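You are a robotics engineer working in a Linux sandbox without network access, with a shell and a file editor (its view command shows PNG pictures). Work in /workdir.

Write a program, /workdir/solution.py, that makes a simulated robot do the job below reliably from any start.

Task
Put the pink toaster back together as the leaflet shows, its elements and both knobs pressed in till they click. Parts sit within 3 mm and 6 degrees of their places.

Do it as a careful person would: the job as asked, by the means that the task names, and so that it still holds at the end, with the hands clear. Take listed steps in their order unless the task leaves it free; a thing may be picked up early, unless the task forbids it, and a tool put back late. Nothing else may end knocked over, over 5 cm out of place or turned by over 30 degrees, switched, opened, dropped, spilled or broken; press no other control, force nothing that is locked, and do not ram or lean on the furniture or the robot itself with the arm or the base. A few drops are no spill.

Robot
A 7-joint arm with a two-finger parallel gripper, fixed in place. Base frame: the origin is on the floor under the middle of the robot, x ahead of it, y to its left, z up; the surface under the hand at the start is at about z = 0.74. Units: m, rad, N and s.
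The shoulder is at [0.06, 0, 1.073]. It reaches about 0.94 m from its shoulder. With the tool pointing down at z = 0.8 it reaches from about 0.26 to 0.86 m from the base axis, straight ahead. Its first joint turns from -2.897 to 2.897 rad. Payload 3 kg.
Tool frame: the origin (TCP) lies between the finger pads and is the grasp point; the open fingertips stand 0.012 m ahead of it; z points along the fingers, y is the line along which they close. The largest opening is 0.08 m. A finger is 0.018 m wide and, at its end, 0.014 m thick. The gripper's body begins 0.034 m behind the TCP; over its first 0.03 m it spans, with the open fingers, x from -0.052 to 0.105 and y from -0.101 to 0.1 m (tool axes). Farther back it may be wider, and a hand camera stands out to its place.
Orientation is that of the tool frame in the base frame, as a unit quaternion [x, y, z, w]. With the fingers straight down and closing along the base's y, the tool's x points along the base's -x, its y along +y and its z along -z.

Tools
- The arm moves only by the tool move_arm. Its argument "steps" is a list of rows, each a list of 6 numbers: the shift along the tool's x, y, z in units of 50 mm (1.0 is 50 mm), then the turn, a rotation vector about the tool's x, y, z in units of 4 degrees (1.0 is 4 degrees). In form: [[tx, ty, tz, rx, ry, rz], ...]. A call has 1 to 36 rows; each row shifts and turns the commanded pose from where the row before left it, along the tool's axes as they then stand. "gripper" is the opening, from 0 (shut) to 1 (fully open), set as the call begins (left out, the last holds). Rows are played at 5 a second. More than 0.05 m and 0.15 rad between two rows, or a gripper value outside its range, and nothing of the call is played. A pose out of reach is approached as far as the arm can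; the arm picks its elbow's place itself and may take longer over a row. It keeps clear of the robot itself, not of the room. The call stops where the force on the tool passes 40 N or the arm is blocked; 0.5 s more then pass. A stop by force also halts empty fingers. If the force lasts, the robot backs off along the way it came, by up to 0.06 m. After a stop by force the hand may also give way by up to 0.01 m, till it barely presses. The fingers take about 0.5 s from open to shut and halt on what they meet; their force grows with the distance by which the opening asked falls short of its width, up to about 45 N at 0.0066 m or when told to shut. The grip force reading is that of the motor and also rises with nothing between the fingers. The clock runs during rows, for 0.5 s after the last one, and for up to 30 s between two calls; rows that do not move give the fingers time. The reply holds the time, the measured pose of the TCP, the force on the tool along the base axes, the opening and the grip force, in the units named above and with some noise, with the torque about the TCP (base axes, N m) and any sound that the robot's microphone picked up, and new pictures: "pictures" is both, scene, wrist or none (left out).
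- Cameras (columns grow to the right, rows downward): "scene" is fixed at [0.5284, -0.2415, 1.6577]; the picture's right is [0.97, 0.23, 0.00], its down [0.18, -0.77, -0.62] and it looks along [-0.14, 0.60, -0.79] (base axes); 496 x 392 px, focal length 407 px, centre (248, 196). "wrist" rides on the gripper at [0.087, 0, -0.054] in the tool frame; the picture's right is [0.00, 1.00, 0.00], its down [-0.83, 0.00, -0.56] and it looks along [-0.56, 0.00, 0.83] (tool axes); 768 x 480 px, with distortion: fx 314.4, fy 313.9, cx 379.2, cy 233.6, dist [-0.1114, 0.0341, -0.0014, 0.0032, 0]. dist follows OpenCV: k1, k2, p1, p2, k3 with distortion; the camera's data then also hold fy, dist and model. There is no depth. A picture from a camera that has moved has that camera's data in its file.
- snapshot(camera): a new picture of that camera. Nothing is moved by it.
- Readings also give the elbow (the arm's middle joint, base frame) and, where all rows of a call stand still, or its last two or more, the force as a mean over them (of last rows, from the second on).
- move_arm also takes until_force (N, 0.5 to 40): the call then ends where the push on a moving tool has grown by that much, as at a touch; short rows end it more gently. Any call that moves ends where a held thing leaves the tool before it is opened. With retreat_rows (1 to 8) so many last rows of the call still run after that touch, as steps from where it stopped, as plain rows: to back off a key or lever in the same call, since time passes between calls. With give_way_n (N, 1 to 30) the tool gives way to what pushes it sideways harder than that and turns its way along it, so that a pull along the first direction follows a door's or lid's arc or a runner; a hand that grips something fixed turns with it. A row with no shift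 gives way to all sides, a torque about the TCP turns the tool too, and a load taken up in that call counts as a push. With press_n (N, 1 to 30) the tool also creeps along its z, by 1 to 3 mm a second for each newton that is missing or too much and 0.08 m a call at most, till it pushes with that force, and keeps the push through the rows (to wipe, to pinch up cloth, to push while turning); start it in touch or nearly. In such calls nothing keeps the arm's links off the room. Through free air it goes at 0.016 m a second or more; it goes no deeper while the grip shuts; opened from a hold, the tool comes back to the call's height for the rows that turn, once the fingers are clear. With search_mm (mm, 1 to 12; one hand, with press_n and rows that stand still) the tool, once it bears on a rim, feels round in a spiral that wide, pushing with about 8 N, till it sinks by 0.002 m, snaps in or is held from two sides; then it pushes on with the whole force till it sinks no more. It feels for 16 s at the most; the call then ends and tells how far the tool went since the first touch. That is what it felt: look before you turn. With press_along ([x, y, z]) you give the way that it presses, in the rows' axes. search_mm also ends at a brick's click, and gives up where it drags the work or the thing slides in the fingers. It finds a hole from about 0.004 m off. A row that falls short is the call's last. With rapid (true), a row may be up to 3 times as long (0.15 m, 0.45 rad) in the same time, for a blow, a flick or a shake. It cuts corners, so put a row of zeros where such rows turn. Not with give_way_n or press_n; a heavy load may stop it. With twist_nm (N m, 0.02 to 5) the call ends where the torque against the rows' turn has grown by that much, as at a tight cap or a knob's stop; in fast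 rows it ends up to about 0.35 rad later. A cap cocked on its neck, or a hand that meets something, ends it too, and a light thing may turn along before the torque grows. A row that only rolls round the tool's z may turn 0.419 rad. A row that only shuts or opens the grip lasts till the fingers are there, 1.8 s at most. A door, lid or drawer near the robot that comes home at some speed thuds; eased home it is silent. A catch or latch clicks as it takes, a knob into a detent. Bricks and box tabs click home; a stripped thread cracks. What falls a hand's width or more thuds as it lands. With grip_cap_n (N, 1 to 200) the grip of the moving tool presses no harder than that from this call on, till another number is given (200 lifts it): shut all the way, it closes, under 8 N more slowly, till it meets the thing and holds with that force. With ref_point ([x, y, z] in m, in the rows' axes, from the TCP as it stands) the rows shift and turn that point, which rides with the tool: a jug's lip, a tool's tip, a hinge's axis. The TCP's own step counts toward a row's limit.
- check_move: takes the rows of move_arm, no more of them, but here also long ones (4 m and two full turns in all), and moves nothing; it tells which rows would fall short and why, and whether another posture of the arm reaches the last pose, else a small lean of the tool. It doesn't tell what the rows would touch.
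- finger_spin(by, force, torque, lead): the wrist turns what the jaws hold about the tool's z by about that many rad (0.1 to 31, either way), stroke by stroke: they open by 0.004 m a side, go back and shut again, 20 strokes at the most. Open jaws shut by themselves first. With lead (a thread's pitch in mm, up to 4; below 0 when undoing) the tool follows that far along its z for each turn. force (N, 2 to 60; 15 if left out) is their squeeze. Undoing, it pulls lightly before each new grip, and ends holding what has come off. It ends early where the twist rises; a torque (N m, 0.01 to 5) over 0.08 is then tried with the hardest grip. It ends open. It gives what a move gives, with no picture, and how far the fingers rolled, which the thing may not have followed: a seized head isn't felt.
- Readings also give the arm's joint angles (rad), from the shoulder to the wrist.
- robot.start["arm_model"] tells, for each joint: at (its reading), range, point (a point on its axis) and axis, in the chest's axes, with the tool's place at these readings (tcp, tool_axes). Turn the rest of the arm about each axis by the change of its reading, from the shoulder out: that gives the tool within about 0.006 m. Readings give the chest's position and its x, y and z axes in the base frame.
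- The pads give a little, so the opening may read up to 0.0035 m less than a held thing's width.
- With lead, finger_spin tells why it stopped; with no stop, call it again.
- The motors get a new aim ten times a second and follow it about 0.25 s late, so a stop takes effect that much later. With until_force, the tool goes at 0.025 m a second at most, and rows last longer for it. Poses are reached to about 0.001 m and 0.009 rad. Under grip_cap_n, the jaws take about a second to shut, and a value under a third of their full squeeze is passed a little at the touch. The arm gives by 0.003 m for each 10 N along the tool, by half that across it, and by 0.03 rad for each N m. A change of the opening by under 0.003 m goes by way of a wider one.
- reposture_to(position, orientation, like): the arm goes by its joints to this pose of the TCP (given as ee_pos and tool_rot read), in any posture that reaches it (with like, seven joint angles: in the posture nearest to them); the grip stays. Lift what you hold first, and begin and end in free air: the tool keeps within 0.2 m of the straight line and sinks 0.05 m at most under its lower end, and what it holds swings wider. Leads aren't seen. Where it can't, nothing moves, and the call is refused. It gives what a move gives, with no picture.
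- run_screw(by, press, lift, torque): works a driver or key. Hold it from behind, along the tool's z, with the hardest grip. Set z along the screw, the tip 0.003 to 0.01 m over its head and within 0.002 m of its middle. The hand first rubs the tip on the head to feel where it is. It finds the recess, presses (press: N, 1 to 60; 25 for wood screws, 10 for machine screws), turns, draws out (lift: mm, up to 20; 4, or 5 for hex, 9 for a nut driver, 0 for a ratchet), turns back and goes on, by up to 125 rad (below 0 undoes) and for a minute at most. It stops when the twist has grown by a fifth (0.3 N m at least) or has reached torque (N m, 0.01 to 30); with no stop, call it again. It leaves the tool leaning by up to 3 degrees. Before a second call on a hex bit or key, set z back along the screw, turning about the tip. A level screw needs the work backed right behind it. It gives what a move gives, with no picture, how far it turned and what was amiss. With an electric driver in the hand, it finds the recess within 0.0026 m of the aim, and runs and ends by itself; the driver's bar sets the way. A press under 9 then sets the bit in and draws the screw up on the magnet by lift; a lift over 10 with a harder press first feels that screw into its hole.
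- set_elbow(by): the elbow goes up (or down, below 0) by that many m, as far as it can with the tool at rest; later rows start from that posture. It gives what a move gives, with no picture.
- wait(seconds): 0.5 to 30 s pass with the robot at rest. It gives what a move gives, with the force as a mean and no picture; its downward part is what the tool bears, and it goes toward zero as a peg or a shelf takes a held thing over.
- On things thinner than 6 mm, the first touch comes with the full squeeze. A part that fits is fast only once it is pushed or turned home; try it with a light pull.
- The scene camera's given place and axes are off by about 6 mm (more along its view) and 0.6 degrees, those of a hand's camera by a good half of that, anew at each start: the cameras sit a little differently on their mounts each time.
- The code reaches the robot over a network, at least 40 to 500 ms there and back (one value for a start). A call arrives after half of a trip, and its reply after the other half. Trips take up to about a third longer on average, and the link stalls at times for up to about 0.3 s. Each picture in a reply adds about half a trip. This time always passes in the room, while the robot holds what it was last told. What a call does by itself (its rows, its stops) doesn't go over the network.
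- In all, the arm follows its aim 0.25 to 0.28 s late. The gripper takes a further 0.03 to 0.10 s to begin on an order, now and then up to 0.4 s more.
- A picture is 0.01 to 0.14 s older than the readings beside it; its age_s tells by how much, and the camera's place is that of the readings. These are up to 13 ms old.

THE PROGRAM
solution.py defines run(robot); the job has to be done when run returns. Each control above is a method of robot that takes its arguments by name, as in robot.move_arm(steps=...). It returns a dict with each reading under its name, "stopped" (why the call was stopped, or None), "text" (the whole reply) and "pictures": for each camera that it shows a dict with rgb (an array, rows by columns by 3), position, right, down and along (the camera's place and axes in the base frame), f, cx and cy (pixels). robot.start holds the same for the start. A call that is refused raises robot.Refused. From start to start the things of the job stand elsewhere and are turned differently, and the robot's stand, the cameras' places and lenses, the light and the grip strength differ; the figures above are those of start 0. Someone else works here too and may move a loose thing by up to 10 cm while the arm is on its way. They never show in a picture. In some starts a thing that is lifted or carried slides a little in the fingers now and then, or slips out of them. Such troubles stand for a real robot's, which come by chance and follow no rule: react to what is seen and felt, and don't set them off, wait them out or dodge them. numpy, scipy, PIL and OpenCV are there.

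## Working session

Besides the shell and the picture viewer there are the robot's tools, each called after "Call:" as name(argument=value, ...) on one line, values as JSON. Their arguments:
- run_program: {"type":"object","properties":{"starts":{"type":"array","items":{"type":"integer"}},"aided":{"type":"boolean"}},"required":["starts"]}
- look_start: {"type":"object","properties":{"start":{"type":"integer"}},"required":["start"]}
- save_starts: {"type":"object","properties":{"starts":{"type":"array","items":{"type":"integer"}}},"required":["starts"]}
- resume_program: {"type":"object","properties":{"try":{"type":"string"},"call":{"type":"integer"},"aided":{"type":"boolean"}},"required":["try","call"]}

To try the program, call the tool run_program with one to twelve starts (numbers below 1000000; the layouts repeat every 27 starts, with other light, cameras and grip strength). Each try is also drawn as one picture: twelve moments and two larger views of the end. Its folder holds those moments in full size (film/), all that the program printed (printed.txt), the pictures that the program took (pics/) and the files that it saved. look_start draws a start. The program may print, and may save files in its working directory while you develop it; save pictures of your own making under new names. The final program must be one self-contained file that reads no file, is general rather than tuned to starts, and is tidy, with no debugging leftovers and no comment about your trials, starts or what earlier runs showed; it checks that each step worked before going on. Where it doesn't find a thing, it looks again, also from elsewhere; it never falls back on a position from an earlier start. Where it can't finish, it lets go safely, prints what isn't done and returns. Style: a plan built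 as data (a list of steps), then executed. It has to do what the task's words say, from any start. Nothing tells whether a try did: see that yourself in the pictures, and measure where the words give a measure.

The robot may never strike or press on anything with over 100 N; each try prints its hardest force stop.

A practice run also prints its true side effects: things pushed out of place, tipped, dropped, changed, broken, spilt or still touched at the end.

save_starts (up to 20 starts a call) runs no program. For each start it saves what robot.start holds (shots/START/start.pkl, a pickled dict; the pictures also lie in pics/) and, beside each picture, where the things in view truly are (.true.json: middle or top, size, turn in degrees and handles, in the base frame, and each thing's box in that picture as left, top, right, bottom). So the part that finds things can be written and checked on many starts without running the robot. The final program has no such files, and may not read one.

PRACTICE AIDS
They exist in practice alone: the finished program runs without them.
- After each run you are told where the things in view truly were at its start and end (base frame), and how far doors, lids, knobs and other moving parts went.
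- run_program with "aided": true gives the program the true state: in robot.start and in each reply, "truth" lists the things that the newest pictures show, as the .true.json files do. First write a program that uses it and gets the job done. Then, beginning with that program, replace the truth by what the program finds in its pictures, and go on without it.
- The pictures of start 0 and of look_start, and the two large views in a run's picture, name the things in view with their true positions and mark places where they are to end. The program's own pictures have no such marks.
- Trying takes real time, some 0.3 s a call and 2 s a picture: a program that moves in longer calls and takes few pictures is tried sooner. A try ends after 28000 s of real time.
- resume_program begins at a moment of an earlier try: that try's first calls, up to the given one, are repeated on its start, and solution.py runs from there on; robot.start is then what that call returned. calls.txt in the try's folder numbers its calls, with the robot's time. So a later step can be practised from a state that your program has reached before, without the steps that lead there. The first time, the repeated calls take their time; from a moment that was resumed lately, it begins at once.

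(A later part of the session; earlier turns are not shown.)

```bash
cd /workdir && cat p/e_parts.py p/f_bench.py p/g_guide.py
```

```text
# ------------------------------------------------------------------- parts

@dataclass(eq=False)
class Grasp:
    """The tool's pose in the part's frame, the width held and the opening on the way in.

    Some grasps only serve to shift or turn a part, not to seat it.
    """
    pose: np.ndarray
    width: float
    opening: float
    cost: float = 0.0
    seats: bool = True


@dataclass(eq=False)
class Kind:
    """A kind of part. Its rests are the ways it can stand or lie, each nearer upright than the next."""
    shape: Shape
    count: int
    rests: list
    symmetry: int
    grasps: list
    cell: float
    lift: float
    tilt: float
    least: float
    squeeze: float = 200
    reversible: bool = False
    finish: Finish = None
    shows_held: bool = False

    def likenesses(self):
        """The turns that leave a part of this kind looking the same."""
        over = shift(*self.shape.middle) @ turn('x', 180) @ shift(*-self.shape.middle)
        return [flip @ spin for flip in [np.eye(4), over][:1 + self.reversible] for spin in spins(self.symmetry)]

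    def mixups(self):
        """Shifts and turns of a long part under which many of its edges fall on one another."""
        along, middle = np.eye(3)[np.argmax(self.shape.size)], self.shape.middle
        about = shift(*middle) @ turn('z', 180) @ shift(*-middle)
        return [*(shift(*along * way) for way in range(-40, 41, 4) if way), shift(y=-24), shift(y=24),
                *(about @ shift(*along * way) for way in range(-20, 21, 4) if self.symmetry == 1)]

    def guesses(self, views, area, floors, keep):
        """Rough poses of such a part on any of the floors: a list for each way it can rest."""
        spots = self.finish.spots(views, area, max(floors) + 5, self.shape.size[0], keep) if self.finish else []
        for rest in self.rests[:1] + self.rests[:0:-1]:
            period = 360 if rest[2, 2] < .9 else 1 if self.symmetry == ROUND else 360 / self.symmetry
            places = [(around(spot, 15), 1) for spot in spots]
            if rest is UPRIGHT or not spots:
                places.append((area, self.count if spots else keep))
            yield [guess for (place, count), floor in itertools.product(places, floors)
                   for guess in search(self.shape, views, shift(z=floor) @ rest, place, period, self.cell, count)]

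    def resemblance(self, views, pose, others):
        """How far the views show the kind's finish inside its outline, from 0 to 1."""
        if not self.finish:
            return 1
        inside = apply(pose, self.shape.middle + .75 * (self.shape.skin(4) - self.shape.middle))
        return min(1, self.finish.share(views, inside, others) / .8)


@dataclass(eq=False)
class Part:
    kind: Kind
    pose: np.ndarray
    fitted: bool = False
    misses: int = 0

    @property
    def middle(self):
        return apply(self.pose, self.kind.shape.middle)


def tipped(shape, axis, degrees=90):
    """The pose of a shape turned over and put back on the ground."""
    pose = turn(axis, degrees) @ shift(*-shape.middle)
    return shift(z=-apply(pose, shape.skin(2))[:, 2].min()) @ pose


def lying_grasps(shape, above):
    """Grasps that shift a round part while it lies, across it or from end to end, so far above its axis."""
    width, _, length = shape.size
    lengthwise = shift(*shape.middle) @ turn('x', 90)
    return [*(Grasp(hand_at((-above, 0, length / 2), 0, lean), width, width + 14, 1, False) for lean in (90, 66, 56, 120, 135)),
            *(Grasp(lengthwise @ hand_at((0, 0, above + extra), heading), length, length + 14, 3 + extra, False)
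              for heading in (0, 180) for extra in (0, 2))]


UPRIGHT, ROUND = np.eye(4), 24
GUARD_FLAT = tipped(GUARD, 'x')

SPRINGS = Kind(
    SPRING, 2, [UPRIGHT, tipped(SPRING, 'y')], ROUND,
    [*(Grasp(hand_at((-lean / 10, 0, 28), 0, lean), 15, 32, abs(lean) / 20) for lean in (0, 15, 25, 33, -30, -45)),
     Grasp(hand_at((-10.5, 0, 20), 0, 45), 15, 32, 4), Grasp(hand_at((-10.5, 0, 23), 0, 37), 15, 32, 4),
     *lying_grasps(SPRING, 10)],
    cell=1.25, lift=.5, tilt=.5, least=.24, squeeze=20, reversible=True, finish=Finish(.68, .6, .06))

CARRIAGES = Kind(
    CARRIAGE, 1, [shift(z=5)], 1,
    [Grasp(hand_at((0, y, 20.5), heading), 20, 36, y > 0) for y in (-17.5, 17.5) for heading in (90, 270)],
    cell=2.5, lift=4, tilt=3, least=.42, shows_held=True)

GUARDS = Kind(
    GUARD, 2, [UPRIGHT, tipped(GUARD, 'y'), GUARD_FLAT], 2,
    [*(Grasp(hand_at((0, 12, z), heading), 2.5, 11, z - 73) for heading in (0, 180) for z in (73, 76)),
     *(Grasp(hand_at((-20, 0, 74), heading, lean), 26.5, 44, seats=False) for heading, lean in ((0, 45), (180, -45))),
     *(Grasp(inv(GUARD_FLAT) @ turn('z', heading) @ hand_at((x + aside, 0, z), 0, lean), 76, 80,
             cost + abs(aside) / 20 + z / 30, seats=False)
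       for x, lean, cost in ((20, -45, 0), (20, -36, 2), (-20, 34, 2), (0, 0, 0), (0, 20, 1), (0, -20, 1))
       for heading, aside, z in itertools.product((0, 180), (-25, 0, 25), (23, 29)))],
    cell=1.5, lift=3, tilt=5, least=.4, shows_held=True)

ELEMENTS = Kind(
    ELEMENT, 3, [UPRIGHT], 2, [Grasp(hand_at((x, 0, 93), 0), 3, 16, abs(x) / 15) for x in (0, -14, 14)],
    cell=1.5, lift=.7, tilt=6, least=.36)

SHELLS = Kind(
    SHELL, 1, [UPRIGHT], 1,
    [Grasp(turn('z', heading) @ hand_at((-x, 0, 127), 0, lean), 16, 26, cost)
     for heading in (0, 180) for x, lean, cost in ((0, 0, 0), (10, 20, 1), (30, 20, 2), (35, 27, 3), (32, 34, 3))],
    cell=2.5, lift=4, tilt=5, least=.4, shows_held=True)

TRAYS = Kind(
    TRAY, 1, [UPRIGHT], 1,
    [Grasp(hand_at((0, -14.5, 17), 90), 36, 50), Grasp(hand_at((0, -18.5, 19), 90, 28), 36, 50, 3),
     Grasp(hand_at((0, -14.5, 17), 270), 36, 50, 3, seats=False)],
    cell=2, lift=.5, tilt=1.5, least=.42)


def button_kind(shape, least, finish):
    width = shape.size[0]
    return Kind(
        shape, 1, [UPRIGHT, tipped(shape, 'y')], ROUND,
        [Grasp(hand_at((-5, 0, 18), 0, 27), width, width + 16), Grasp(hand_at((-6, 0, 20), 0, 36), width, width + 16, 3),
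         *(Grasp(hand_at((0, 0, z), 0, lean), width, width + 16, abs(lean) / 20, False)
           for z, lean in ((16, 0), (19, -25), (19, -45))), *lying_grasps(shape, 5)],
        cell=1.5, lift=.5, tilt=.5, least=least, finish=finish)


KNOBS, DIALS = button_kind(KNOB, .3, Finish(1.15, .17)), button_kind(DIAL, .27, Finish(.03, .13))
KINDS = [SHELLS, ELEMENTS, GUARDS, CARRIAGES, TRAYS, KNOBS, DIALS, SPRINGS]


# --------------------------------------------------------------- the bench

GROUND = [(TABLE, UPRIGHT), (BOARD, UPRIGHT)]
FIXTURES = [(HOLDERS, UPRIGHT), (PEGS, UPRIGHT), (ROOM, UPRIGHT)]
WHOLE_TABLE = (-520, 600, -215, 240)
RACK_SLOTS = [shift(x, -12.4) @ turn('z', 90) for x in (190, 233, 276)]


def nearest(views, shape, pose):
    """The few nearest views that have a good part of a shape in them."""
    views = [view for view in views if view.sees(apply(pose, shape.skin(30))).mean() > .4]
    return sorted(views, key=lambda view: norm(view.pose[:3, 3] - apply(pose, shape.middle)))[:4]


class Bench:
    """What is known to stand where, and what pictures show of it. At a mirage the fingers found nothing."""

    def __init__(self):
        self.parts, self.mirages = [], []

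    def things(self, *but):
        return [(BASE, UPRIGHT), *((part.kind.shape, part.pose) for part in self.parts if part not in but)]

    def loose(self, kind=None):
        return [part for part in self.parts if not part.fitted and kind in (None, part.kind)]

    def small(self):
        return [part for part in self.loose() if part.kind.finish]

    def missing(self, kind):
        return kind.count - sum(part.kind is kind for part in self.parts)

    def note_miss(self, part):
        part.misses += 1
        if part.misses > 2:
            self.parts.remove(part)
            self.mirages.append(part)

    def fit(self, kind, views, guess, *but):
        """The pose and score of a part near the guess, in the nearest views that have it."""
        middle = apply(guess, kind.shape.middle)
        others = [(shape, pose) for shape, pose in self.things(*but) if norm(apply(pose, shape.middle) - middle) < 260]
        views = nearest(views, kind.shape, guess)
        if not views:
            return guess, 0.0
        freedom, starts = (5, 5, kind.lift, kind.tilt, kind.tilt, 4), [guess]
        if kind.tilt > 4:
            for height, lean in itertools.product((0, kind.shape.high[2]), (-4, 4)):
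                starts.append(guess @ shift(z=height) @ turn('x', lean) @ shift(z=-height))
        pose, score = best(refine(kind.shape, views, start, freedom, (4, 3, 2)) for start in starts)
        pose, score = refine(kind.shape, views, pose, freedom, (2, 1.5, 1, 1), others)
        if kind.finish or score < .25:
            return pose, score * kind.resemblance(views, pose, others)
        for _ in range(3):
            other, _ = best(refine(kind.shape, views, pose @ mixup, freedom, (2,), others) for mixup in kind.mixups())
            other, merit = refine(kind.shape, views, other, freedom, (2, 1.5, 1, 1), others)
            if merit < score + .005:
                break
            pose, score = other, merit
        return pose, score

    def shows(self, part, views):
        """Whether the views show the part where it is thought to be."""
        kind, others = part.kind, self.things(part)
        pose, score = refine(kind.shape, views, part.pose, (2, 2, 1, 1, 1, 1.5), (3, 2, 1.5, 1), others)
        near = norm(apply(pose, kind.shape.middle) - part.middle) < 3.5
        return near and score * kind.resemblance(views, pose, others) > .7 * kind.least

    def has_twin(self, kind, pose, *but):
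        known = [part for part in self.parts + self.mirages if part not in but]
        return any(norm(part.middle - apply(pose, kind.shape.middle)) < 14 for part in known)

    def has_room(self, kind, pose, *but):
        """Whether a part could be there: on the ground, and inside no other."""
        points = apply(pose, kind.shape.skin(8))
        solid = [(shape if shape is BASE else shape.hull(), place) for shape, place in self.things(*but)]
        free = gaps(points, solid).min() > -1 and not self.has_twin(kind, pose, *but)
        return free and -6 < gaps(points, GROUND).min() < 10.5

    def sightings(self, kind, views, area, keep, *but):
        """Where the views may show a part of the kind: a list of poses and scores for each way it can rest."""
        bare = [view.without(self.things(*but), 1) for view in views]
        for guesses in [RACK_SLOTS] if kind is ELEMENTS else kind.guesses(bare, area, (0, TABLE_Z), keep):
            fits = [self.fit(kind, views, guess, *but) for guess in guesses if self.has_room(kind, guess, *but)]
            yield [(pose, score) for pose, score in fits if self.has_room(kind, pose, *but)]

    def bears(self, kind, pose):
        """Whether a part could have come to rest there, on the ground or on other things."""
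        gap = gaps(apply(pose, kind.shape.skin(4)), GROUND + FIXTURES + self.things()).min()
        return -6 < gap < 6 and not self.has_twin(kind, pose)

    def lean(self, kind, views, guess, tilts):
        """The pose and score of a part that may be tilted against the guess, either way by about one of the tilts."""
        about, views = shift(*apply(guess, kind.shape.middle)), nearest(views, kind.shape, guess)
        starts = [about @ twist(np.radians((0, 0, 0, *tilt, 0))) @ inv(about) @ guess
                  for tilt in itertools.product(tilts, repeat=2)]
        return best(refine(kind.shape, views, start, (8, 8, 10, 8, 8, 5), (4, 3)) for start in starts) if views else (guess, 0)

    def fallen(self, kind, views, area):
        """Where the views may show a part that has dropped, perhaps onto other things or against them."""
        guesses = []
        for floor in Relief(GROUND + FIXTURES + self.things()).levels(area) if kind.finish else (-6, 10, 25, 40):
            bare = [view.without(self.things(), 1, floor + 8) for view in views]
            guesses += sum(kind.guesses(bare, area, [floor], 3), [])
        if not kind.finish:
            guesses.sort(key=lambda guess: -self.lean(kind, views, guess, (0,))[1])
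            guesses = [self.lean(kind, views, guess, range(-24, 25, 8))[0] for guess in guesses[:8]]
        fits = [self.fit(kind, views, guess) for guess in guesses if self.bears(kind, guess)]
        return [(pose, score) for pose, score in fits if self.bears(kind, pose)]


# ------------------------------------------------------ finding a safe way

TRAVEL_HEIGHT, CARRY_HEIGHT = 140, 45


class Guide:
    """Leads the hand, and the part that it holds, clear of everything on the bench."""

    def __init__(self, arm, bench):
        self.arm, self.bench = arm, bench
        self.held, self.hold, self.barred = None, None, []

    def obstacles(self, *but):
        return GROUND + FIXTURES + self.barred + self.bench.things(self.held, *but)

    def room(self, pose, body, things, most):
        """How near each thing comes to the body, which rides with the tool, or to the forearm."""
        forearm = gaps(self.arm.forearm(pose), things, most + FOREARM_RADIUS).min(1) - FOREARM_RADIUS
        return np.minimum(gaps(apply(pose, body), things, most).min(1), forearm)

    def body(self):
        """Points on the hand and on what it holds."""
        if not self.held:
            return hand_skin(80, 10)
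        return np.vstack([hand_skin(self.arm.opening, 10), apply(self.hold, self.held.kind.shape.skin(15))])

    def is_clear(self, poses, margin):
        body, things = self.body(), self.obstacles()
        return all(self.room(pose, body, things, margin + 1).min() > margin for pose in poses_between(poses, 30, 15))

    def path(self, goal):
        """Up, across and down to the goal."""
        start, body = self.arm.aim, self.body()
        for floor in range(0 if norm((goal - start)[:2, 3]) < 50 else TRAVEL_HEIGHT, 360, 20):
            first, last = (shift(z=max(0, floor - apply(pose, body)[:, 2].min())) @ pose for pose in (start, goal))
            across = [self.arm.drawn_in(pose) for pose in (first, *self.arm.sweep(first, last))]
            if self.is_clear(across, 15):
                break
        return [*across, goal]

    def skim(self, corners, relief):
        """A way along the corners that keeps the held part low, and how risky it is should the part fall."""
        poses = [pose for start, end in zip(corners, corners[1:]) for pose in self.arm.sweep(start, end)]
        poses, body = poses_between([corners[0], *poses], 35, 7.5), self.body()
        load, levels = apply(self.hold, self.held.kind.shape.skin(15)), []
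        for pose in poses:
            points = apply(pose, body)
            floors = np.maximum(relief.close_by[relief.at(points)] + 16, CARRY_HEIGHT)
            levels.append(pose[2, 3] + (floors - points[:, 2]).max())
        way = [self.arm.drawn_in(shift(z=max(levels[max(0, i - 1):i + 2]) - pose[2, 3]) @ pose) for i, pose in enumerate(poses)]
        falls = [points[:, 2].min() - relief.heights[relief.at(points)].min() for points in (apply(pose, load) for pose in way)]
        return way, (np.clip(falls, 60, 200) - 52).sum()

    def low_path(self, goal):
        """A way to carry the held part low, straight or along the front of the board, if there is one."""
        start, relief = self.arm.aim, Relief(self.obstacles())
        routes = [[start, goal]]
        for y, turned in itertools.product((-125, -150), range(4)):
            bends = [shift(x - pose[0, 3], y - pose[1, 3]) @ pose
                     for x, pose in zip((start[0, 3], start[0, 3], goal[0, 3]), [start] * (3 - turned) + [goal] * turned)]
            routes.append([start, *bends, goal])
        for way, _ in sorted((self.skim(route, relief) for route in routes), key=lambda option: option[1]):
            way = [max(way[0], start, key=lambda pose: pose[2, 3]), *way[1:-1], max(way[-1], goal, key=lambda pose: pose[2, 3])]
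            if max(map(self.arm.strain, way)) < np.inf and self.is_clear(way[1:-1] or way, 10):
                return [*way, goal]
        return None

    def reaches(self, goal):
        return self.arm.reaches(*self.path(goal))

    def go(self, *poses, **options):
        """Moves, and tells whether a touch that was asked for ended the move."""
        stopped = self.arm.move(*poses, **options)
        if self.held:
            self.held.pose = self.arm.pose @ self.hold
            if self.arm.opening < 1 or 'left the tool' in (stopped or ''):
                raise Setback(f'the {self.held.kind.shape.name} slipped out of the fingers')
        if stopped and not {'until_force', 'press_n'} & set(options):
            raise Setback(f'the arm stopped: {stopped}')
        return bool(stopped)

    def travel(self, goal, **options):
        self.go(*(self.held and self.low_path(goal) or self.path(goal)), rest=2, **options)
        self.arm.lift_elbow()

    def unwind(self):
        """Takes the empty hand up to free air and gives the arm its plain posture again, if it has lost it."""
        if self.arm.is_wound():
            bearing = self.arm.bearing(UPRIGHT)
            self.go(*self.path(hand_at((*(self.arm.shoulder[:2] - 450 * unit(self.arm.shoulder[:2])), 300), bearing)))
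            self.arm.unwind()

    def settle(self, goal, point=(0, 0, 0)):
        """Brings a point of the tool as exactly over its goal as the arm can."""
        self.go(goal, step=10, rest=1)
        for _ in range(4):
            error = (apply(goal, point) - apply(self.arm.pose, point))[:2]
            if norm(error) < .6:
                break
            self.go(shift(*.7 * error) @ self.arm.aim, rest=1)

    def creep(self, way, step=4, force=7):
        """Shifts the hand till it is there or touches something, and tells how far it fell short."""
        goal, left, heard = shift(*way) @ self.arm.aim, np.inf, self.arm.heard
        for _ in range(4):
            touched = self.go(goal, step=step, until_force=force)
            before, left = left, (goal - self.arm.pose)[:3, 3] @ unit(np.array(way, float))
            pushing = -self.arm.force @ unit(np.array(way, float)) > force
            if not touched or pushing or before - left < 1.5 or self.arm.heard != heard:
                break
        return left

    def view(self, points, distance, earlier=(), but=(), floor=0):
        """A picture of the points from a side that is free and unlike those of the earlier views, if there is one."""
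        self.unwind()
        target, heading, options = points.mean(0), self.arm.heading(self.arm.aim), []
        for side, elevation, far in itertools.product(range(0, 360, 30), (105, 80, 65, 50, 35), (1, 1.35, 1.8)):
            pose = self.arm.facing(target, min(far * distance, 400), side, elevation)
            cost = self.arm.strain(pose) + abs(wrap(side - heading)) / 120 + abs(75 - elevation) / 20 + 4 * (far - 1)
            if cost < np.inf and pose[2, 3] > floor:
                eye = (pose @ self.arm.lens)[:3, 3]
                alike = sum(max(0, 1 - angle(eye - target, view.pose[:3, 3] - target) / 35) for view in earlier)
                options.append((cost + 10 * hidden(points, eye, self.bench.things(*but)).mean() + 6 * alike, pose))
        clear = (pose for _, pose in sorted(options, key=lambda option: option[0])
                 if self.room(pose, hand_skin(80, 10), self.obstacles(), 21).min() > 20)
        for pose in itertools.islice(clear, 8):
            if self.reaches(pose):
                self.travel(pose, opening=80)
                return [self.arm.look()]
        return []
```

```bash
cd /workdir && cat p/h_scout.py p/i_planner.py
```

```text
# ------------------------------------------------------------ finding parts

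BASE_VIEWS = [(15, 0, 250, 90, 85), (-130, 20, 225, 90, 65), (160, 20, 225, 90, 65),
              (15, 0, 260, 40, 35), (0, -90, 225, 180, 72), (0, 50, 225, 195, 52)]


class Scout:
    """Keeps the bench up to date from pictures."""

    def __init__(self, guide):
        self.guide, self.arm, self.bench = guide, guide.arm, guide.bench

    def sight_base(self):
        """The base's rough pose from the scene camera, with the arm moved out of the way if need be."""
        picture = self.arm.robot.start['pictures']['scene']
        for aside in ((330, 0), (250, -250), (250, 250), None):
            view = View(picture, camera_pose(picture))
            guesses = search(BASE, [view], shift(z=BOARD_HEIGHT), (-400, 1000, -700, 900), 360, 3.5, 5, barred=())
            pose, score = best(refine(BASE, [view], guess, (20, 20, 3, 1, 1, 5), (4, 3, 3)) for guess in guesses)
            if score > .38:
                return shift(*pose[:2, 3], BOARD_HEIGHT) @ turn('z', yaw_of(pose))
            if aside:
                above = shift(z=max(0, 1100 - self.arm.aim[2, 3])) @ self.arm.aim
                self.arm.move(above, *self.arm.sweep(above, hand_at((*aside, 1100), 0)), rest=2)
                picture = self.arm.robot.snapshot(camera='scene')['pictures']['scene']
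        raise Setback('the base is not to be seen')

    def find_base(self):
        """Makes the base's frame the working frame, and learns how the hand camera sits."""
        self.arm.work_in(self.sight_base())
        views, poses, guess = [], [], UPRIGHT
        for x, y, distance, heading, elevation in BASE_VIEWS:
            goal = self.arm.facing(apply(guess, (x, y, PLATE_Z)), distance, heading, elevation)
            if not self.guide.reaches(goal):
                continue
            self.guide.travel(goal, opening=80)
            view = self.arm.look()
            guesses = search(BASE, [view], UPRIGHT, around(guess[:2, 3], 60), keep=2)
            pose, score = best(refine(BASE, [view], pose, (10, 10, 10, 1, 1, 2)) for pose in guesses)
            if score > .5:
                views, poses, guess = views + [view], poses + [pose], shift(*pose[:2, 3])
        if len(views) < 3:
            raise Setback('the base is not where the scene camera shows it')
        base, self.arm.mount, _ = calibrate(views, poses)
        base = shift(*base[:3, 3]) @ turn('z', yaw_of(base))
        self.arm.work_in(self.arm.frame @ base)
        for view in views:
            view.pose = inv(base) @ view.pose
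        return views

    def sightlines(self, points, view):
        """Which of the points a view shows well."""
        eye = view.pose[:3, 3]
        steep = unit(eye - points)[:, 2] > .6
        return view.sees(points) & steep & (norm(eye - points, axis=1) < 420) & ~hidden(points, eye, self.bench.things())

    def cover(self, views, area, height, times):
        """Takes pictures till all of the area that is in reach has been seen so many times at that height."""
        points = np.array(list(itertools.product(np.arange(*area[:2], 25), np.arange(*area[2:], 25), [height])))
        points = points[(norm((points - self.arm.shoulder)[:, :2], axis=1) < 900) & (TABLE.distance(points * (1, 1, 0)) < 15)]
        points = points[gaps(points, [(ROOM, UPRIGHT), *self.bench.things()]).min(0) > 6]
        wanted = times - sum(self.sightlines(points, view) for view in views) + np.zeros(len(points))
        for _ in range(14):
            open_points = points[wanted > 0]
            near = norm(open_points[:, None] - open_points, axis=2) < 90
            if near.sum(1).max(initial=0) < 3:
                break
            group = open_points[near[np.argmax(near.sum(1) - norm(open_points - self.arm.aim[:3, 3], axis=1) / 25)]]
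            earlier = [view for view in views if self.sightlines(group, view).mean() > .5]
            new = self.guide.view(group, 280 - height / 2, earlier, floor=170)
            seen = self.sightlines(points, new[0]) if new else np.zeros(len(points), bool)
            if not (seen & (wanted > 0)).any():
                wanted[(points[:, None] == group).all(2).any(1)] = 0
            views += new
            wanted -= seen

    def survey(self, area=WHOLE_TABLE, views=(), kinds=KINDS):
        """Looks over an area for whatever is missing, then again wherever it could still be hidden."""
        views = list(views)
        self.cover(views, area, 5, 2)
        for again in (False, True):
            for kind in kinds:
                if self.bench.missing(kind) and again:
                    self.cover(views, area, kind.shape.high[2] * .8 - 12, 3)
                if self.bench.missing(kind):
                    by_rest = self.bench.sightings(kind, views, area, 3 + 2 * kind.count)
                    self.collect(kind, [sum(by_rest, [])] if kind.finish else by_rest, self.bench.has_room)
        return views

    def collect(self, kind, groups, plausible):
        """Adds the missing parts of a kind from groups of sightings; doubtful ones get a closer look."""
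        doubtful = []
        for sightings in groups:
            for pose, score in sorted(sightings, key=lambda fit: -fit[1]):
                if score < kind.least + .07:
                    doubtful.append((pose, score))
                elif self.bench.missing(kind) and plausible(kind, pose):
                    self.bench.parts.append(Part(kind, pose))
            if not self.bench.missing(kind):
                return
        for pose, score in sorted(doubtful, key=lambda fit: -fit[1])[:3]:
            if self.bench.missing(kind) and score > kind.least - .1 and plausible(kind, pose):
                self.bench.parts.append(Part(kind, pose))
                self.inspect(self.bench.parts[-1])

    def close_views(self, shape, pose, but):
        views = []
        for _ in range(2):
            views += self.guide.view(apply(pose, shape.skin(30)), 150 + .55 * norm(shape.size), views, but)
        return views

    def inspect(self, part):
        """Measures a loose part from close by; it is struck off the bench if it is not there."""
        kind, views = part.kind, self.close_views(part.kind.shape, part.pose, [part])
        fits = [self.bench.fit(kind, views, part.pose, part)]
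        if fits[0][1] < kind.least + .12:
            fits += sum(self.bench.sightings(kind, views, around(part.middle, 35), 1, part), [])
        pose, score = best(fits)
        if score > kind.least:
            part.pose = pose
        else:
            self.bench.parts.remove(part)
        return score > kind.least

    def seek(self, kind, area):
        """Looks for a missing part in the area, on the ground and on top of other things, then everywhere."""
        missing = self.bench.missing(kind)
        for area in dict.fromkeys((area, WHOLE_TABLE)):
            if self.bench.missing(kind) == missing:
                views = self.survey(area, kinds=[kind])
            if self.bench.missing(kind) == missing:
                self.cover(views, area, 50, 3)
                self.collect(kind, [self.bench.fallen(kind, views, area)], self.bench.bears)

    def follow_base(self, *but):
        """Measures the toaster again, and moves the working frame along if it has been pushed."""
        fitted = [(part.kind.shape, part.pose) for part in self.bench.parts if part.fitted and not part.kind.finish]
        views, fits = self.close_views(BASE, UPRIGHT, [part for part in self.bench.parts if part.fitted]), []
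        for shape, pose in [(BASE, UPRIGHT), *fitted]:
            others = [thing for thing in self.bench.things() if thing[1] is not pose]
            found, score = refine(shape, views, pose, (6, 6, .1, .01, .01, 3), (6, 4, 3, 2, 1.5, 1, 1), others)
            fits.append((found @ inv(pose), score))
        moved, score = best(fits)
        if score > .45 and norm(apply(moved, BASE.skin(60)) - BASE.skin(60), axis=1).max() > 2:
            self.arm.work_in(self.arm.frame @ moved)
            for part in self.bench.loose():
                part.pose = part.pose if part in but else inv(moved) @ part.pose

    def locate(self, part):
        """The part, freshly measured."""
        if not self.inspect(part):
            self.seek(part.kind, around(part.middle, 130))
            raise Setback(f'the {part.kind.shape.name} is not where it was')
        return part

    def verify(self, part):
        """Makes sure from where the hand is, or else from elsewhere, that the part has not been moved."""
        if not self.bench.shows(part, [self.arm.look()]):
            before, here = part.middle, self.arm.aim
            if norm(self.locate(part).middle - before) > 2.5:
                raise Setback(f'the {part.kind.shape.name} has been moved')
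            self.guide.travel(here)


# ------------------------------------------------------- choosing the grasp

HOVER = 45
KEPT_CLEAR = [(LANE, UPRIGHT), (BEHIND, UPRIGHT)]


@dataclass(eq=False)
class Transfer:
    """How a part is held, the tool's pose for taking it and the part's pose at the end."""
    part: Part
    grasp: Grasp
    pick: np.ndarray
    goal: np.ndarray


def workable(pose):
    """Whether the fingers close level and come from above."""
    return abs(pose[2, 1]) < .22 and pose[2, 2] < -.45


def pokes(shape, place, hand, opening):
    """Whether a thing that is thin enough to pass between the points of the hand's skin reaches into the hand."""
    body = [(PALM, hand), (fingers(round(opening)), hand)]
    return shape.size.max() < 300 and gaps(apply(place, shape.skin(4)), body, 2).min() < 1


def intruder(parts, room):
    """Which of the parts reaches deepest into the room."""
    return min(parts, key=lambda part: gaps(apply(part.pose, part.kind.shape.skin(8)), room).min())


class Planner:
    """Chooses how to hold a part so that the hand has room where it takes it and where it leaves it."""

    def __init__(self, guide):
        self.guide, self.arm, self.bench = guide, guide.arm, guide.bench

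    def cost(self, pose, opening, things):
        strain = self.arm.strain(pose) if workable(pose) else np.inf
        if strain == np.inf:
            return strain
        room = self.guide.room(pose, hand_skin(opening), things, 12)
        if room.min() < 1.5 or any(pokes(*thing, pose, opening) for thing, gap in zip(things, room) if gap < 7.5):
            return np.inf
        room = np.minimum(room, self.guide.room(shift(z=25) @ pose, hand_skin(opening), things, 12))
        return strain + ((12 - room) ** 2).sum() / 30 if room.min() > 1.5 else np.inf

    def options(self, kind, poses, grasp, opening, things):
        """The tool's poses for a grasp of the part at any of the poses, the best first."""
        hands = [(extra, pose @ alike @ grasp.pose) for alike in kind.likenesses() for pose, extra in poses]
        rated = [(extra + self.cost(hand, opening, things), hand) for extra, hand in hands]
        return sorted((option for option in rated if option[0] < np.inf), key=lambda option: option[0])

    def in_reach(self, options):
        return next((option for option in options[:8] if self.guide.reaches(shift(z=-6) @ option[1])), (np.inf, None))

    def transfer(self, part, goals, seating, ignore=()):
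        """The best way to bring a part to one of the goals, each of which comes with a cost."""
        kind, things, found, lowest = part.kind, self.guide.obstacles(part, *ignore), None, np.inf
        choices = [(grasp, self.options(kind, [(part.pose, grasp.cost)], grasp, grasp.opening, things))
                   for grasp in kind.grasps if grasp.seats or not seating]
        for grasp, picks in sorted((choice for choice in choices if choice[1]), key=lambda choice: choice[1][0][0]):
            if picks[0][0] + min(extra for _, extra in goals) + 1 < lowest:
                places = self.options(kind, goals, grasp, min(grasp.opening, grasp.width + 9), things)
                if places and picks[0][0] + places[0][0] < lowest:
                    (first, pick), (second, place) = self.in_reach(picks), self.in_reach(places)
                    if first + second < lowest:
                        found, lowest = Transfer(part, grasp, pick, place @ inv(grasp.pose)), first + second
        return found

    def onward_cost(self, part, pose, level, ignore):
        """How hard it would be to take the part on from a parking place."""
        kind, things = part.kind, self.guide.obstacles(part, *ignore)
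        grasps = [grasp for grasp in kind.grasps if (
            any(workable(better @ grasp.pose) for better in kind.rests[:level]) if level else grasp.seats)]
        hands = [(pose @ spin @ grasp.pose, grasp) for spin in spins(min(kind.symmetry, 12)) for grasp in grasps]
        hands = [(grasp.cost + self.arm.strain(hand), hand, grasp) for hand, grasp in hands if workable(hand)]
        return min((grasp.cost + self.cost(hand, grasp.opening, things)
                    for _, hand, grasp in sorted(hands, key=lambda option: option[0])[:3]), default=np.inf)

    def free_poses(self, part, level, avoid, ignore):
        """Roomy places on the board for a part in one of its rests, from which it can be taken on."""
        kind, rest = part.kind, part.kind.rests[level]
        turns = spins(1 if kind.symmetry == ROUND and level == 0 else 12)
        centred = shift(*-apply(rest, kind.shape.middle)[:2]) @ rest
        things = [*FIXTURES, *self.bench.things(part, *ignore), *avoid, *KEPT_CLEAR * (kind in (KNOBS, DIALS))]
        body, free = apply(centred, kind.shape.hull().skin(8)), []
        relief, footprint = Relief(things, body[:, 2].max() + 3), np.unique(body.round() * (1, 1, 0), axis=0)
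        for x, y, spin in itertools.product(range(-400, 421, 20), range(-175, 61, 10), turns):
            points, pose = apply(shift(x, y) @ spin, footprint), shift(x, y) @ spin @ centred
            room, way = min(70, relief.room[relief.at(points)].min()), norm(apply(pose, kind.shape.middle) - part.middle)
            if room > 10 and way > 25:
                overhang = max(0, (np.abs(points - BOARD.middle) - BOARD.size / 2)[:, :2].max())
                free.append((pose, (70 - room) / 8 + way / 150 + overhang / 8))
        free.sort(key=lambda goal: goal[1])
        goals = ((pose, cost + self.onward_cost(part, pose, level, ignore)) for pose, cost in free[:250])
        return list(itertools.islice((goal for goal in goals if goal[1] < np.inf), 5 * len(turns)))

    def parking(self, part, avoid=(), ignore=()):
        """The way to put a part on a free place, as near upright as one grasp can bring it."""
        for level in range(len(part.kind.rests)):
            goals = self.free_poses(part, level, avoid, ignore)
            if goals and (transfer := self.transfer(part, goals, False, ignore)):
                return transfer
        return None

    def blocker(self, part, goals):
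        """A loose neighbour that keeps the hand from the part, with the room that the arm needs there."""
        neighbours = [other for other in self.bench.loose() if other is not part and other.kind is not ELEMENTS]
        neighbours.sort(key=lambda other: (other.kind is SHELLS, norm(other.middle - part.middle)))
        neighbours = [other for other in neighbours if norm(other.middle - part.middle) < 300]
        for ignore in [*([other] for other in neighbours), neighbours]:
            if transfer := self.transfer(part, goals, True, ignore) or self.parking(part, ignore=ignore):
                room = [(PALM, transfer.pick), (fingers(round(transfer.grasp.opening)), transfer.pick),
                        *((FOREARM, shift(*point)) for point in self.arm.forearm(transfer.pick))]
                return intruder(ignore, room), room
        raise Setback(f'there is no way to take the {part.kind.shape.name}')
```

```bash
cd /workdir && cat p/j_fitter.py p/k_run.py d/spy.py d/drop.py
```

```text
# ------------------------------------------------------------ fitting parts

@dataclass(eq=False)
class Step:
    """A part and its seat. Distances are counted from the seat, back along the way in:
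    the hand slows down at the first, the part meets its guide at the second and is let go at the third.
    A zone to clear is one in which the knob or the dial must not be left standing."""
    label: str
    kind: Kind
    seat: np.ndarray
    slow: float
    entry: float
    release: float = 0
    clicks: bool = False
    way: tuple = (0, 0, -1)
    clear: Shape = None

    def back(self, distance):
        return shift(*-distance * np.array(self.way, float))

    def short(self, part):
        """How far a part still is from the seat, along the way in."""
        return (apply(self.seat, self.kind.shape.middle) - part.middle) @ self.way

    def holds(self, part):
        """Whether a part that needs no click already sits in the seat."""
        near = norm(apply(self.seat, self.kind.shape.middle) - part.middle) < 5
        return near and abs(self.short(part)) < 2.5 and not self.clicks


class Fitter:
    """Carries out the steps, and puts right what goes wrong on the way."""

    def __init__(self, robot):
        self.arm, self.bench = Arm(robot), Bench()
        self.guide = Guide(self.arm, self.bench)
        self.scout, self.planner = Scout(self.guide), Planner(self.guide)
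        self.taken_from = None

    def take(self, transfer):
        """Grips the part and lifts it."""
        part, grasp, pick, guide = transfer.part, transfer.grasp, transfer.pick, self.guide
        name = part.kind.shape.name
        guide.unwind()
        guide.travel(shift(z=HOVER) @ pick, opening=grasp.opening)
        self.scout.verify(part)
        guide.go(opening=grasp.opening, rest=2)
        guide.settle(shift(z=24) @ pick)
        if guide.creep((0, 0, -24)) > 2.5:
            raise Setback(f'the fingers met something beside the {name}')
        self.arm.grip(0, grip_cap_n=part.kind.squeeze)
        if not max(1, grasp.width - 3.5) < self.arm.opening < grasp.width + 2:
            self.arm.grip(grasp.opening)
            self.bench.note_miss(part)
            raise Setback(f'the fingers did not close on the {name}')
        self.taken_from, error = pick @ inv(grasp.pose), untwist(inv(self.arm.pose) @ pick)
        guide.held, guide.hold = part, twist(error * (1, 0, 1, 0, 1, 0)) @ inv(grasp.pose)
        guide.go(shift(z=20) @ self.arm.aim, step=5)

    def let_go(self, way_out):
        self.guide.held = None
        self.arm.move(self.arm.pose, rest=1)
        self.arm.grip(self.arm.opening + 9)
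        self.guide.go(way_out @ self.arm.aim, step=8)

    def aim_for(self, pose):
        """The tool's pose that brings the part, as it is now held, to the given one."""
        return pose @ inv(self.guide.hold)

    def lower(self, pose):
        """Brings the held part down toward a pose till it touches, and tells how far above the pose it then is."""
        self.guide.travel(shift(z=25) @ self.aim_for(pose))
        self.check_hold()
        self.guide.creep((0, 0, -19))
        self.guide.creep((0, 0, -10), step=1.5)
        return (self.guide.held.pose - pose)[2, 3]

    def put_back(self):
        self.lower(self.taken_from)
        self.let_go(shift(z=40))

    def park(self, part, avoid=()):
        """Puts a part on a free place, if there is a way to."""
        transfer = self.planner.parking(part, avoid)
        if not transfer:
            return False
        self.take(transfer)
        if self.lower(transfer.goal) > 9:
            self.put_back()
            for other in self.bench.small():
                self.scout.inspect(other)
            self.scout.survey(around(transfer.goal[:3, 3], 150))
            raise Setback(f'the place for the {part.kind.shape.name} is not free')
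        self.let_go(shift(z=40))
        if not self.bench.shows(part, [self.arm.look()]):
            self.scout.locate(part)
        return True

    def clear_away(self, part, avoid=()):
        """Parks a part outside the room to avoid, or else first a small one that takes up the place for it."""
        if self.park(self.scout.locate(part), avoid):
            return
        small = [other for other in self.bench.small() if other is not part]
        if transfer := self.planner.parking(part, avoid, small):
            place = (part.kind.shape.hull(), transfer.goal)
            if self.park(self.scout.locate(intruder(small, [place])), [*avoid, place]):
                return
        raise Setback(f'the {part.kind.shape.name} is in the way and cannot be moved')

    def advance(self, step, distance, pace, force=7):
        """Goes on till the part is so far from its seat or touches; tells how far it then is."""
        self.guide.creep((step.short(self.guide.held) - distance) * np.array(step.way, float), pace, force)
        return step.short(self.guide.held)

    def clicked(self):
        return self.arm.heard.rfind('snap') > self.arm.heard.rfind('pop')

    def check_hold(self):
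        """Learns how the part has slid in the fingers, where the camera can tell."""
        guide, kind = self.guide, self.guide.held.kind
        if kind.shows_held:
            hold, score = refine_hold(kind.shape, self.arm.look(), self.arm.pose, guide.hold)
            slides = apply(hold, kind.shape.skin(30)) - apply(guide.hold, kind.shape.skin(30))
            if score > kind.least and norm(slides, axis=1).max() > 2.5:
                guide.hold = hold

    def feel_for_opening(self, step):
        self.guide.go(rest=10, press_n=12, search_mm=3, press_along=list(step.way @ self.arm.pose[:3, :3]))

    def slide_in(self, step):
        for _ in range(3):
            if self.advance(step, max(step.entry - 5, step.release - 2), 1.5) < step.entry - 3:
                break
            self.feel_for_opening(step)
        return self.advance(step, step.release - 2, 1.5 if step.entry < 20 else 4) < step.release + 2.5

    def press_in(self, step):
        for force in (7, 7, 14, 25):
            if not self.clicked():
                self.advance(step, -6, 1.5, force)
            if not self.clicked() and force < 20:
                self.feel_for_opening(step)
        return self.clicked()

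    def feed(self, step, seat):
        """Leads the held part into its seat by feel, and tells whether it got there."""
        guide, goal, foot = self.guide, self.aim_for(seat), self.guide.hold[:3, 3]
        self.arm.heard = ''
        guide.settle(step.back(step.slow) @ goal, foot)
        short = self.advance(step, step.entry + 5, 5)
        if short > step.entry + 16:
            return False
        if not self.clicked():
            guide.settle(step.back(short) @ goal, foot)
        return self.press_in(step) if step.clicks else self.slide_in(step)

    def insert(self, step, transfer):
        self.take(transfer)
        seat = step.back(-step.release) @ transfer.goal
        for _ in range(2):
            self.guide.travel(step.back(step.slow) @ self.aim_for(seat))
            self.check_hold()
            if self.feed(step, seat):
                self.let_go(step.back(40))
                transfer.part.pose = seat
                return
            self.guide.go(step.back(step.slow - step.short(transfer.part)) @ self.arm.pose, step=8)
        raise Setback(f'the {step.kind.shape.name} does not go in')

    def push_home(self, step):
        """Pushes the tray the rest of its way with the shut fingertips, and tells whether it got there."""
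        home = hand_at(apply(step.seat, (0, -32.2, 15)), 90, 21)
        start = step.back(step.release + 12) @ home
        self.guide.go(shift(z=40) @ step.back(20) @ start, start, step=10, rest=3, opening=0)
        left = self.guide.creep((0, step.release + 16, 0), step=3, force=10) - 4
        self.guide.go(step.back(40) @ self.arm.pose, step=10)
        return left < 2.5

    def is_seated(self, step, part):
        if step.clicks:
            return self.clicked()
        if step.kind is TRAYS and not any(self.push_home(step) for _ in range(2)):
            return False
        if self.bench.shows(part, [self.arm.look()]):
            return True
        self.scout.follow_base(part)
        return self.bench.shows(part, self.scout.close_views(part.kind.shape, part.pose, [part]))

    def choose(self, step, goals):
        """The part for a step, freshly measured: one that the hand can get at, if there is any."""
        if not self.bench.loose(step.kind):
            self.scout.seek(step.kind, WHOLE_TABLE)
        parts = sorted(self.bench.loose(step.kind), key=lambda part: norm(part.middle))
        if not parts:
            raise Setback(f'no {step.kind.shape.name} is to be seen')
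        free = (part for part in parts if len(parts) > 1 and self.planner.transfer(part, goals, seating=True))
        return self.scout.locate(next(free, parts[0]))

    def make_way(self, zone):
        """Tells whether the knob and the dial are outside a zone; if not, it moves one of them."""
        for part in self.bench.loose(KNOBS) + self.bench.loose(DIALS):
            if zone is LANE or zone.distance(part.middle[None])[0] < 0:
                if zone.distance(apply(self.scout.locate(part).pose, part.kind.shape.skin(8))).min() < 0:
                    self.clear_away(part)
                    return False
        return True

    def work_toward(self, step):
        """Makes one move toward the end of a step, and tells whether the step is done."""
        if step.clear and not self.make_way(step.clear):
            return False
        goals = [(step.back(step.release) @ step.seat, 0)]
        part = self.choose(step, goals)
        if step.holds(part):
            part.fitted = True
        elif transfer := self.planner.transfer(part, goals, seating=True):
            self.insert(step, transfer)
            part.fitted = self.is_seated(step, part)
        elif not self.park(part):
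            self.clear_away(*self.planner.blocker(part, goals))
        return part.fitted

    def recover(self):
        """Frees the hand after a setback, looks for a part that it has lost, and checks the toaster's place."""
        part = self.guide.held
        if part and self.arm.opening > 1:
            self.put_back()
            self.scout.follow_base()
            return
        self.guide.held = None
        self.arm.move(shift(z=50) @ self.arm.pose, step=10)
        if part:
            self.bench.parts.remove(part)
            area, top = around(part.middle, 150), apply(part.pose, part.kind.shape.skin(30))[:, 2].max()
            self.guide.barred = [(Shape('unseen', [box(*area, 0, top - 30)]), UPRIGHT)]
            self.scout.seek(part.kind, area)
            self.guide.barred = []

    def complete(self, step):
        """Works at a step till it is done or keeps going wrong in the same way."""
        troubles, troubled = [], False
        for _ in range(14):
            try:
                if troubled:
                    self.recover()
                troubled = False
                if self.work_toward(step):
                    return True
            except (Setback, self.arm.robot.Refused) as setback:
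                print(f'{step.label}: {setback}')
                troubles, troubled = troubles + [str(setback)], True
                if troubles.count(troubles[-1]) > 3:
                    break
        return False

    def withdraw(self):
        """Lets go of anything that is still held, as low as it can, and takes the hand up out of the way."""
        if self.guide.held:
            self.arm.move(shift(z=-self.guide.held.middle[2]) @ self.arm.aim, step=4, until_force=7)
            self.arm.grip(self.arm.opening + 9)
        self.arm.move(shift(z=max(0, 260 - self.arm.aim[2, 3])) @ self.arm.aim, step=15, rest=2)


# ---------------------------------------------------------------- the plan

PLAN = [
    Step('back spring', SPRINGS, shift(ROD_X, ROD_Y, PLATE_Z), slow=95, entry=78, release=26),
    Step('front spring', SPRINGS, shift(ROD_X, -ROD_Y, PLATE_Z), slow=95, entry=78, release=26),
    Step('carriage', CARRIAGES, shift(ROD_X, 0, 67), slow=66, entry=49, release=4),
    Step('back guard', GUARDS, shift(15.6, 21, BASE_Z), slow=65, entry=8, clear=BEHIND),
    Step('front guard', GUARDS, shift(15.6, -21, BASE_Z), slow=65, entry=8),
    Step('middle element', ELEMENTS, shift(11.7, 0, BASE_Z), slow=92, entry=8, clicks=True),
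    Step('back element', ELEMENTS, shift(11.7, 42, BASE_Z), slow=92, entry=8, clicks=True),
    Step('front element', ELEMENTS, shift(11.7, -42, BASE_Z), slow=92, entry=8, clicks=True),
    Step('shell', SHELLS, shift(23.5, 0, BASE_Z), slow=115, entry=8),
    Step('crumb tray', TRAYS, shift(23.4, -67.5, 9), slow=117, entry=110, release=36, way=(0, 1, 0), clear=LANE),
    Step('lever knob', KNOBS, shift(156, 0, 85), slow=80, entry=10, clicks=True),
    Step('dial', DIALS, shift(*SHAFT, BASE_Z), slow=130, entry=11, clicks=True),
]


def run(robot):
    fitter, to_do = Fitter(robot), list(PLAN)
    try:
        fitter.scout.survey(views=fitter.scout.find_base())
        while to_do and fitter.complete(to_do[0]):
            to_do.pop(0)
    except (Setback, robot.Refused) as trouble:
        print(trouble)
    fitter.withdraw()
    print('Not done: ' + ', '.join(step.label for step in to_do) if to_do else 'The toaster is together.')


# ---- dev only
import pickle as _pk, time as _tm, sys as _sys, traceback as _tb
def log(*a):
    open('log.txt','a').write(' '.join(' '.join(str(x) for x in a).replace('array','').split()).replace('[ ','[')+'\n')
def pr(P):
    return '%s%s'%(P[:3,3].round(1),Rotation.from_matrix(P[:3,:3]).as_euler('ZYX',degrees=True).round(1))
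np.set_printoptions(suppress=True,linewidth=300,precision=2)
G={}
class Spy:
    def __init__(s,robot): s.r=robot;s.start=robot.start;s.Refused=robot.Refused;s.n=0;s.truth=robot.start.get('truth');s.k=0
    def __getattr__(s,name):
        def call(**kw):
            s.n+=1;r=getattr(s.r,name)(**kw)
            if _tm.time()-G['t']>G.get('wall',2700): raise SystemExit('wall')
            if name in('set_elbow','reposture_to'): log(' ',s.n,name,'t%.0f'%r['time_s'],np.round(G['f'].arm.reply['joint angles'],1),'>',np.round(r['joint angles'],1),'dp',((np.array(r['ee_pos'])-G['f'].arm.reply['ee_pos'])*1e3).round(1),r['stopped'] or '')
            if name=='check_move' and r.get('would fall short'): log('  short',str(r['would fall short'])[:110])
            if name=='snapshot':
                s.truth=r.get('truth');p=dict(r['pictures'][kw['camera']]);f=G['f'];a=f.arm;g=f.guide;s.k+=1
                p['png']=cv2.imencode('.png',p.pop('rgb'))[1];who=[_sys._getframe(i).f_code.co_name for i in range(2,7)]
                who=[w for w in who if w not in('view','w','close_views')][0]
                p.update(truth=s.truth,frame=a.frame,mount=a.mount,hand=a.frame@a.pose,opening=a.opening,tag=who,call=s.n,step=G.get('step'),
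                         parts=[(q.kind.shape.name,q.pose,q.fitted) for q in f.bench.parts],held=g.held and (g.held.kind.shape.name,g.hold))
                _pk.dump(p,open('v%03d.pkl'%s.k,'wb'))
                log(s.n,'PIC',s.k,who,'HELD '+vs(g.held.kind,a.pose@g.hold,a.pose) if g.held else '')
            return r
        return call
def vs(kind,pose,axes=np.eye(4)):
    "truth minus estimate"
    a=G['f'].arm;th=a.robot.truth or [];th=th['things'] if isinstance(th,dict) else th;m=apply(pose,kind.shape.middle)
    T=[(apply(inv(a.frame),np.array(t['centre'])*1e3)-m,wrap(t['yaw']-yaw_of(a.frame)),t['tilt']) for t in th if kind.shape.name in t['name']]
    s='%s %s y%.0f t%.0f'%(kind.shape.name,m.round().astype(int),yaw_of(pose),angle(pose[:3,2],(0,0,1)))
    if not T: return s
    d,y,t=min(T,key=lambda t:norm(t[0]));return s+' true+%s y%.0f t%s'%((d@axes[:3,:3]).round(1),y,t)
def hook(cls,name,after=None,before=None):
    old=getattr(cls,name)
    def w(self,*a,**k):
        if before: before(self,*a,**k)
        out=old(self,*a,**k)
        if after: after(self,out,*a,**k)
        return out
    setattr(cls,name,w)
def _moved(self,out,*poses,**kw):
    P=self.pose;L=self.reply;who=[_sys._getframe(i).f_code.co_name for i in range(2,6)];who='<'.join([w for w in who if w not in('go','w')][:2])
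    extra=[v for k,v in L.items() if k in('heard','the tool went since the first touch')]
    e='e%s'%(P[:3,3]-poses[-1][:3,3]).round(1) if poses else ''
    log(' ',self.robot.n,'t%.0f'%L['time_s'],who,P[:3,3].round(1),'h%.0f l%.0f'%(self.heading(P),np.degrees(np.arctan2(-P[2,0],-P[2,2]))),e,'F%s'%self.force.round().astype(int),'w%.1f'%self.opening,
        'q%s b%.0f'%(np.round(L['joint angles'],1),self.bend(P)) if who.startswith('travel') or out and 'blocked' in out else '',(out or '')[:110].replace("the force on the tool changed by as much as was asked",'TOUCH').split(';')[0],extra or '')
hook(Arm,'move',_moved)
hook(Fitter,'__init__',before=lambda s,r:G.update(f=s))
hook(Fitter,'complete',before=lambda s,st:(G.update(step=st.label),log('== STEP',st.label,'cpu %.0f wall %.0f'%(_tm.process_time(),_tm.time()-G['t']))))
def _fit(s,out,kind,views,guess,*but):
    G['fit']=out;who=_sys._getframe(2).f_code.co_name
    if who in('take','is_seated','inspect'): log('FIT',who,'%.2f'%out[1],vs(kind,out[0]),'d',(out[0]-guess)[:3,3].round(1))
hook(Bench,'fit',_fit)
hook(Bench,'shows',lambda s,out,p,V:log('SHOWS',out,'%.2f'%G['ref'][1],vs(p.kind,p.pose),'d',(G['ref'][0]-p.pose)[:3,3].round(1)))
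_refine=refine
def refine(*a,**k): G['ref']=_refine(*a,**k);return G['ref']
hook(Scout,'inspect',lambda s,out,p:log('INSPECT',out,vs(p.kind,p.pose)))
hook(Scout,'survey',lambda s,out,*a,**k:log('SURVEY',' | '.join('%s %s'%(p.kind.shape.name,p.middle.round().astype(int)) for p in s.bench.parts)))
hook(Scout,'find_base',lambda s,out:log('BASE',pr(s.arm.frame),'mount',pr(s.arm.mount),len(out)))
def _tr(s,out,part,goals,seating,ignore=()):
    a=s.arm;hl=lambda P:'%s h%.0f l%.0f'%(P[:3,3].round().astype(int),a.heading(P),np.degrees(np.arctan2(-P[2,0],-P[2,2])))
    log('PLAN',part.kind.shape.name,'seat' if seating else 'park',len(goals),[q.kind.shape.name for q in ignore] or '',out and 'g%d %s -> %s'%(part.kind.grasps.index(out.grasp),hl(out.pick),hl(out.goal@out.grasp.pose)))
hook(Planner,'transfer',_tr)
def _ch(s,out):
    g=s.guide
    if not g.held.kind.shows_held: s.arm.look()
    elif not np.allclose(G['hold'],g.hold): log('NEWHOLD',vs(g.held.kind,s.arm.pose@g.hold,s.arm.pose))
hook(Fitter,'check_hold',_ch,lambda s:G.update(hold=s.guide.hold))
def _rec(s):
    if s.guide.held and s.arm.opening<1.01:
        s.arm.robot.snapshot(camera='wrist');log('DROP',G['step'],vs(s.guide.held.kind,s.guide.held.pose),'from',s.taken_from[:3,3].round())
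hook(Fitter,'recover',before=_rec)
_print=print
def print(*a):
    _print(*a);log('!!',*a);G['n']=G.get('n',0)+1
    if G['n']>G.get('most',5) and not a[0].startswith(('Not','The')): raise SystemExit('too many')
_run=run
def run(robot):
    G['t']=_tm.time()
    import cProfile,pstats,io;pf=cProfile.Profile();cv2.setNumThreads(1)
    try: pf.runcall(_run,Spy(robot))
    except BaseException: log(_tb.format_exc()[-400:]);_print('EXC')
    o=io.StringIO();pstats.Stats(pf,stream=o).sort_stats('cumtime').print_stats(45);open('prof.txt','w').write(o.getvalue())
    import resource;log('END cpu %.0f wall %.0f MB %d'%(_tm.process_time(),_tm.time()-G['t'],resource.getrusage(0).ru_maxrss//1024))


# ---- dev only: let go of each part once in mid-carry
G['most']=40;G['wall']=3300
_rng=None;_dropped=set()
KEEP=('back spring','front spring','carriage','back guard','front guard','middle element','shell')
_travel=Guide.travel
def _drop_travel(s,goal,**o):
    global _rng
    _rng=_rng or np.random.default_rng(int(abs(s.arm.robot.start['ee_pos'][0]*1e7+s.arm.frame[0,3]*1e4)))
    key=(G.get('step'),s.held and s.held.kind.shape.name)
    if s.held and key not in _dropped and norm((goal-s.arm.aim)[:2,3])>60:
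        _dropped.add(key);P=poses_between([s.arm.aim,*s.path(goal)],40,7.5);k=_rng.integers(2,len(P)-1)
        s.go(*P[1:k+1]);log('FORCED',key,k,len(P),pr(s.held.pose));s.arm.grip(s.arm.opening+14);s.arm.grip(0);s.go(rest=1)
    return _travel(s,goal,**o)
Guide.travel=_drop_travel
class Skip(BaseException): pass
def _retrieve(s,kind,area,top):
    views,missing=[],s.bench.missing(kind);s.guide.barred=[(Shape('unknown',[box(*area,0,top)]),UPRIGHT)];k0=s.arm.robot.k
    for height,times in ((5,2),(50,4)):
        s.cover(views,area,height,times)
    T={}
    for i in range(k0,s.arm.robot.k+1):
        th=_pk.load(open('v%03d.pkl'%i,'rb'))['truth'] or [];th=th['things'] if isinstance(th,dict) else th
        for t in th:
            c=apply(inv(s.arm.frame),np.array(t['centre'])*1e3)
            if kind.shape.name in t['name'] and all(norm(c-p.middle)>9 for p in s.bench.parts): T[tuple((c/20).round())]='%s y%.0f t%s'%(c.round(),wrap(t['yaw']-yaw_of(s.arm.frame)),t['tilt'])
    t0=_tm.time();F=sorted(s.bench.fallen(kind,views,area),key=lambda f:-f[1])
    log('FALLEN',kind.shape.name,'pics',k0+1,len(views),np.round(area),'%.0fs'%(_tm.time()-t0),'TRUE',list(T.values()),'GOT',['%.2f %s t%.0f'%(q,apply(P,kind.shape.middle).round(),angle(P[:3,2],(0,0,1))) for P,q in F[:2]])
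    s.collect(kind,[F],s.bench.bears);s.guide.barred=[]
    if s.bench.missing(kind)==missing: raise Skip()
Scout.retrieve=_retrieve
_complete=Fitter.complete
def _comp(s,step):
    if step.label not in KEEP: return True
    try: ok=_complete(s,step)
    except Skip: ok=False
    log('RESULT',step.label,ok)
    if not ok:
        if s.guide.held and s.arm.opening>1: s.set_down(s.taken_from)
        s.guide.held=None
        if step.kind.count==2 and len(s.bench.loose(step.kind))>1-(step.label.startswith('front')): 
            q=[p for p in s.bench.loose(step.kind) if G.get('last') is p]
            for p in q: p.fitted=True
        step.kind.count=sum(p.kind is step.kind for p in s.bench.parts)
    return True
Fitter.complete=_comp
hook(Fitter,'choose',lambda s,out,*a:G.update(last=out))
```

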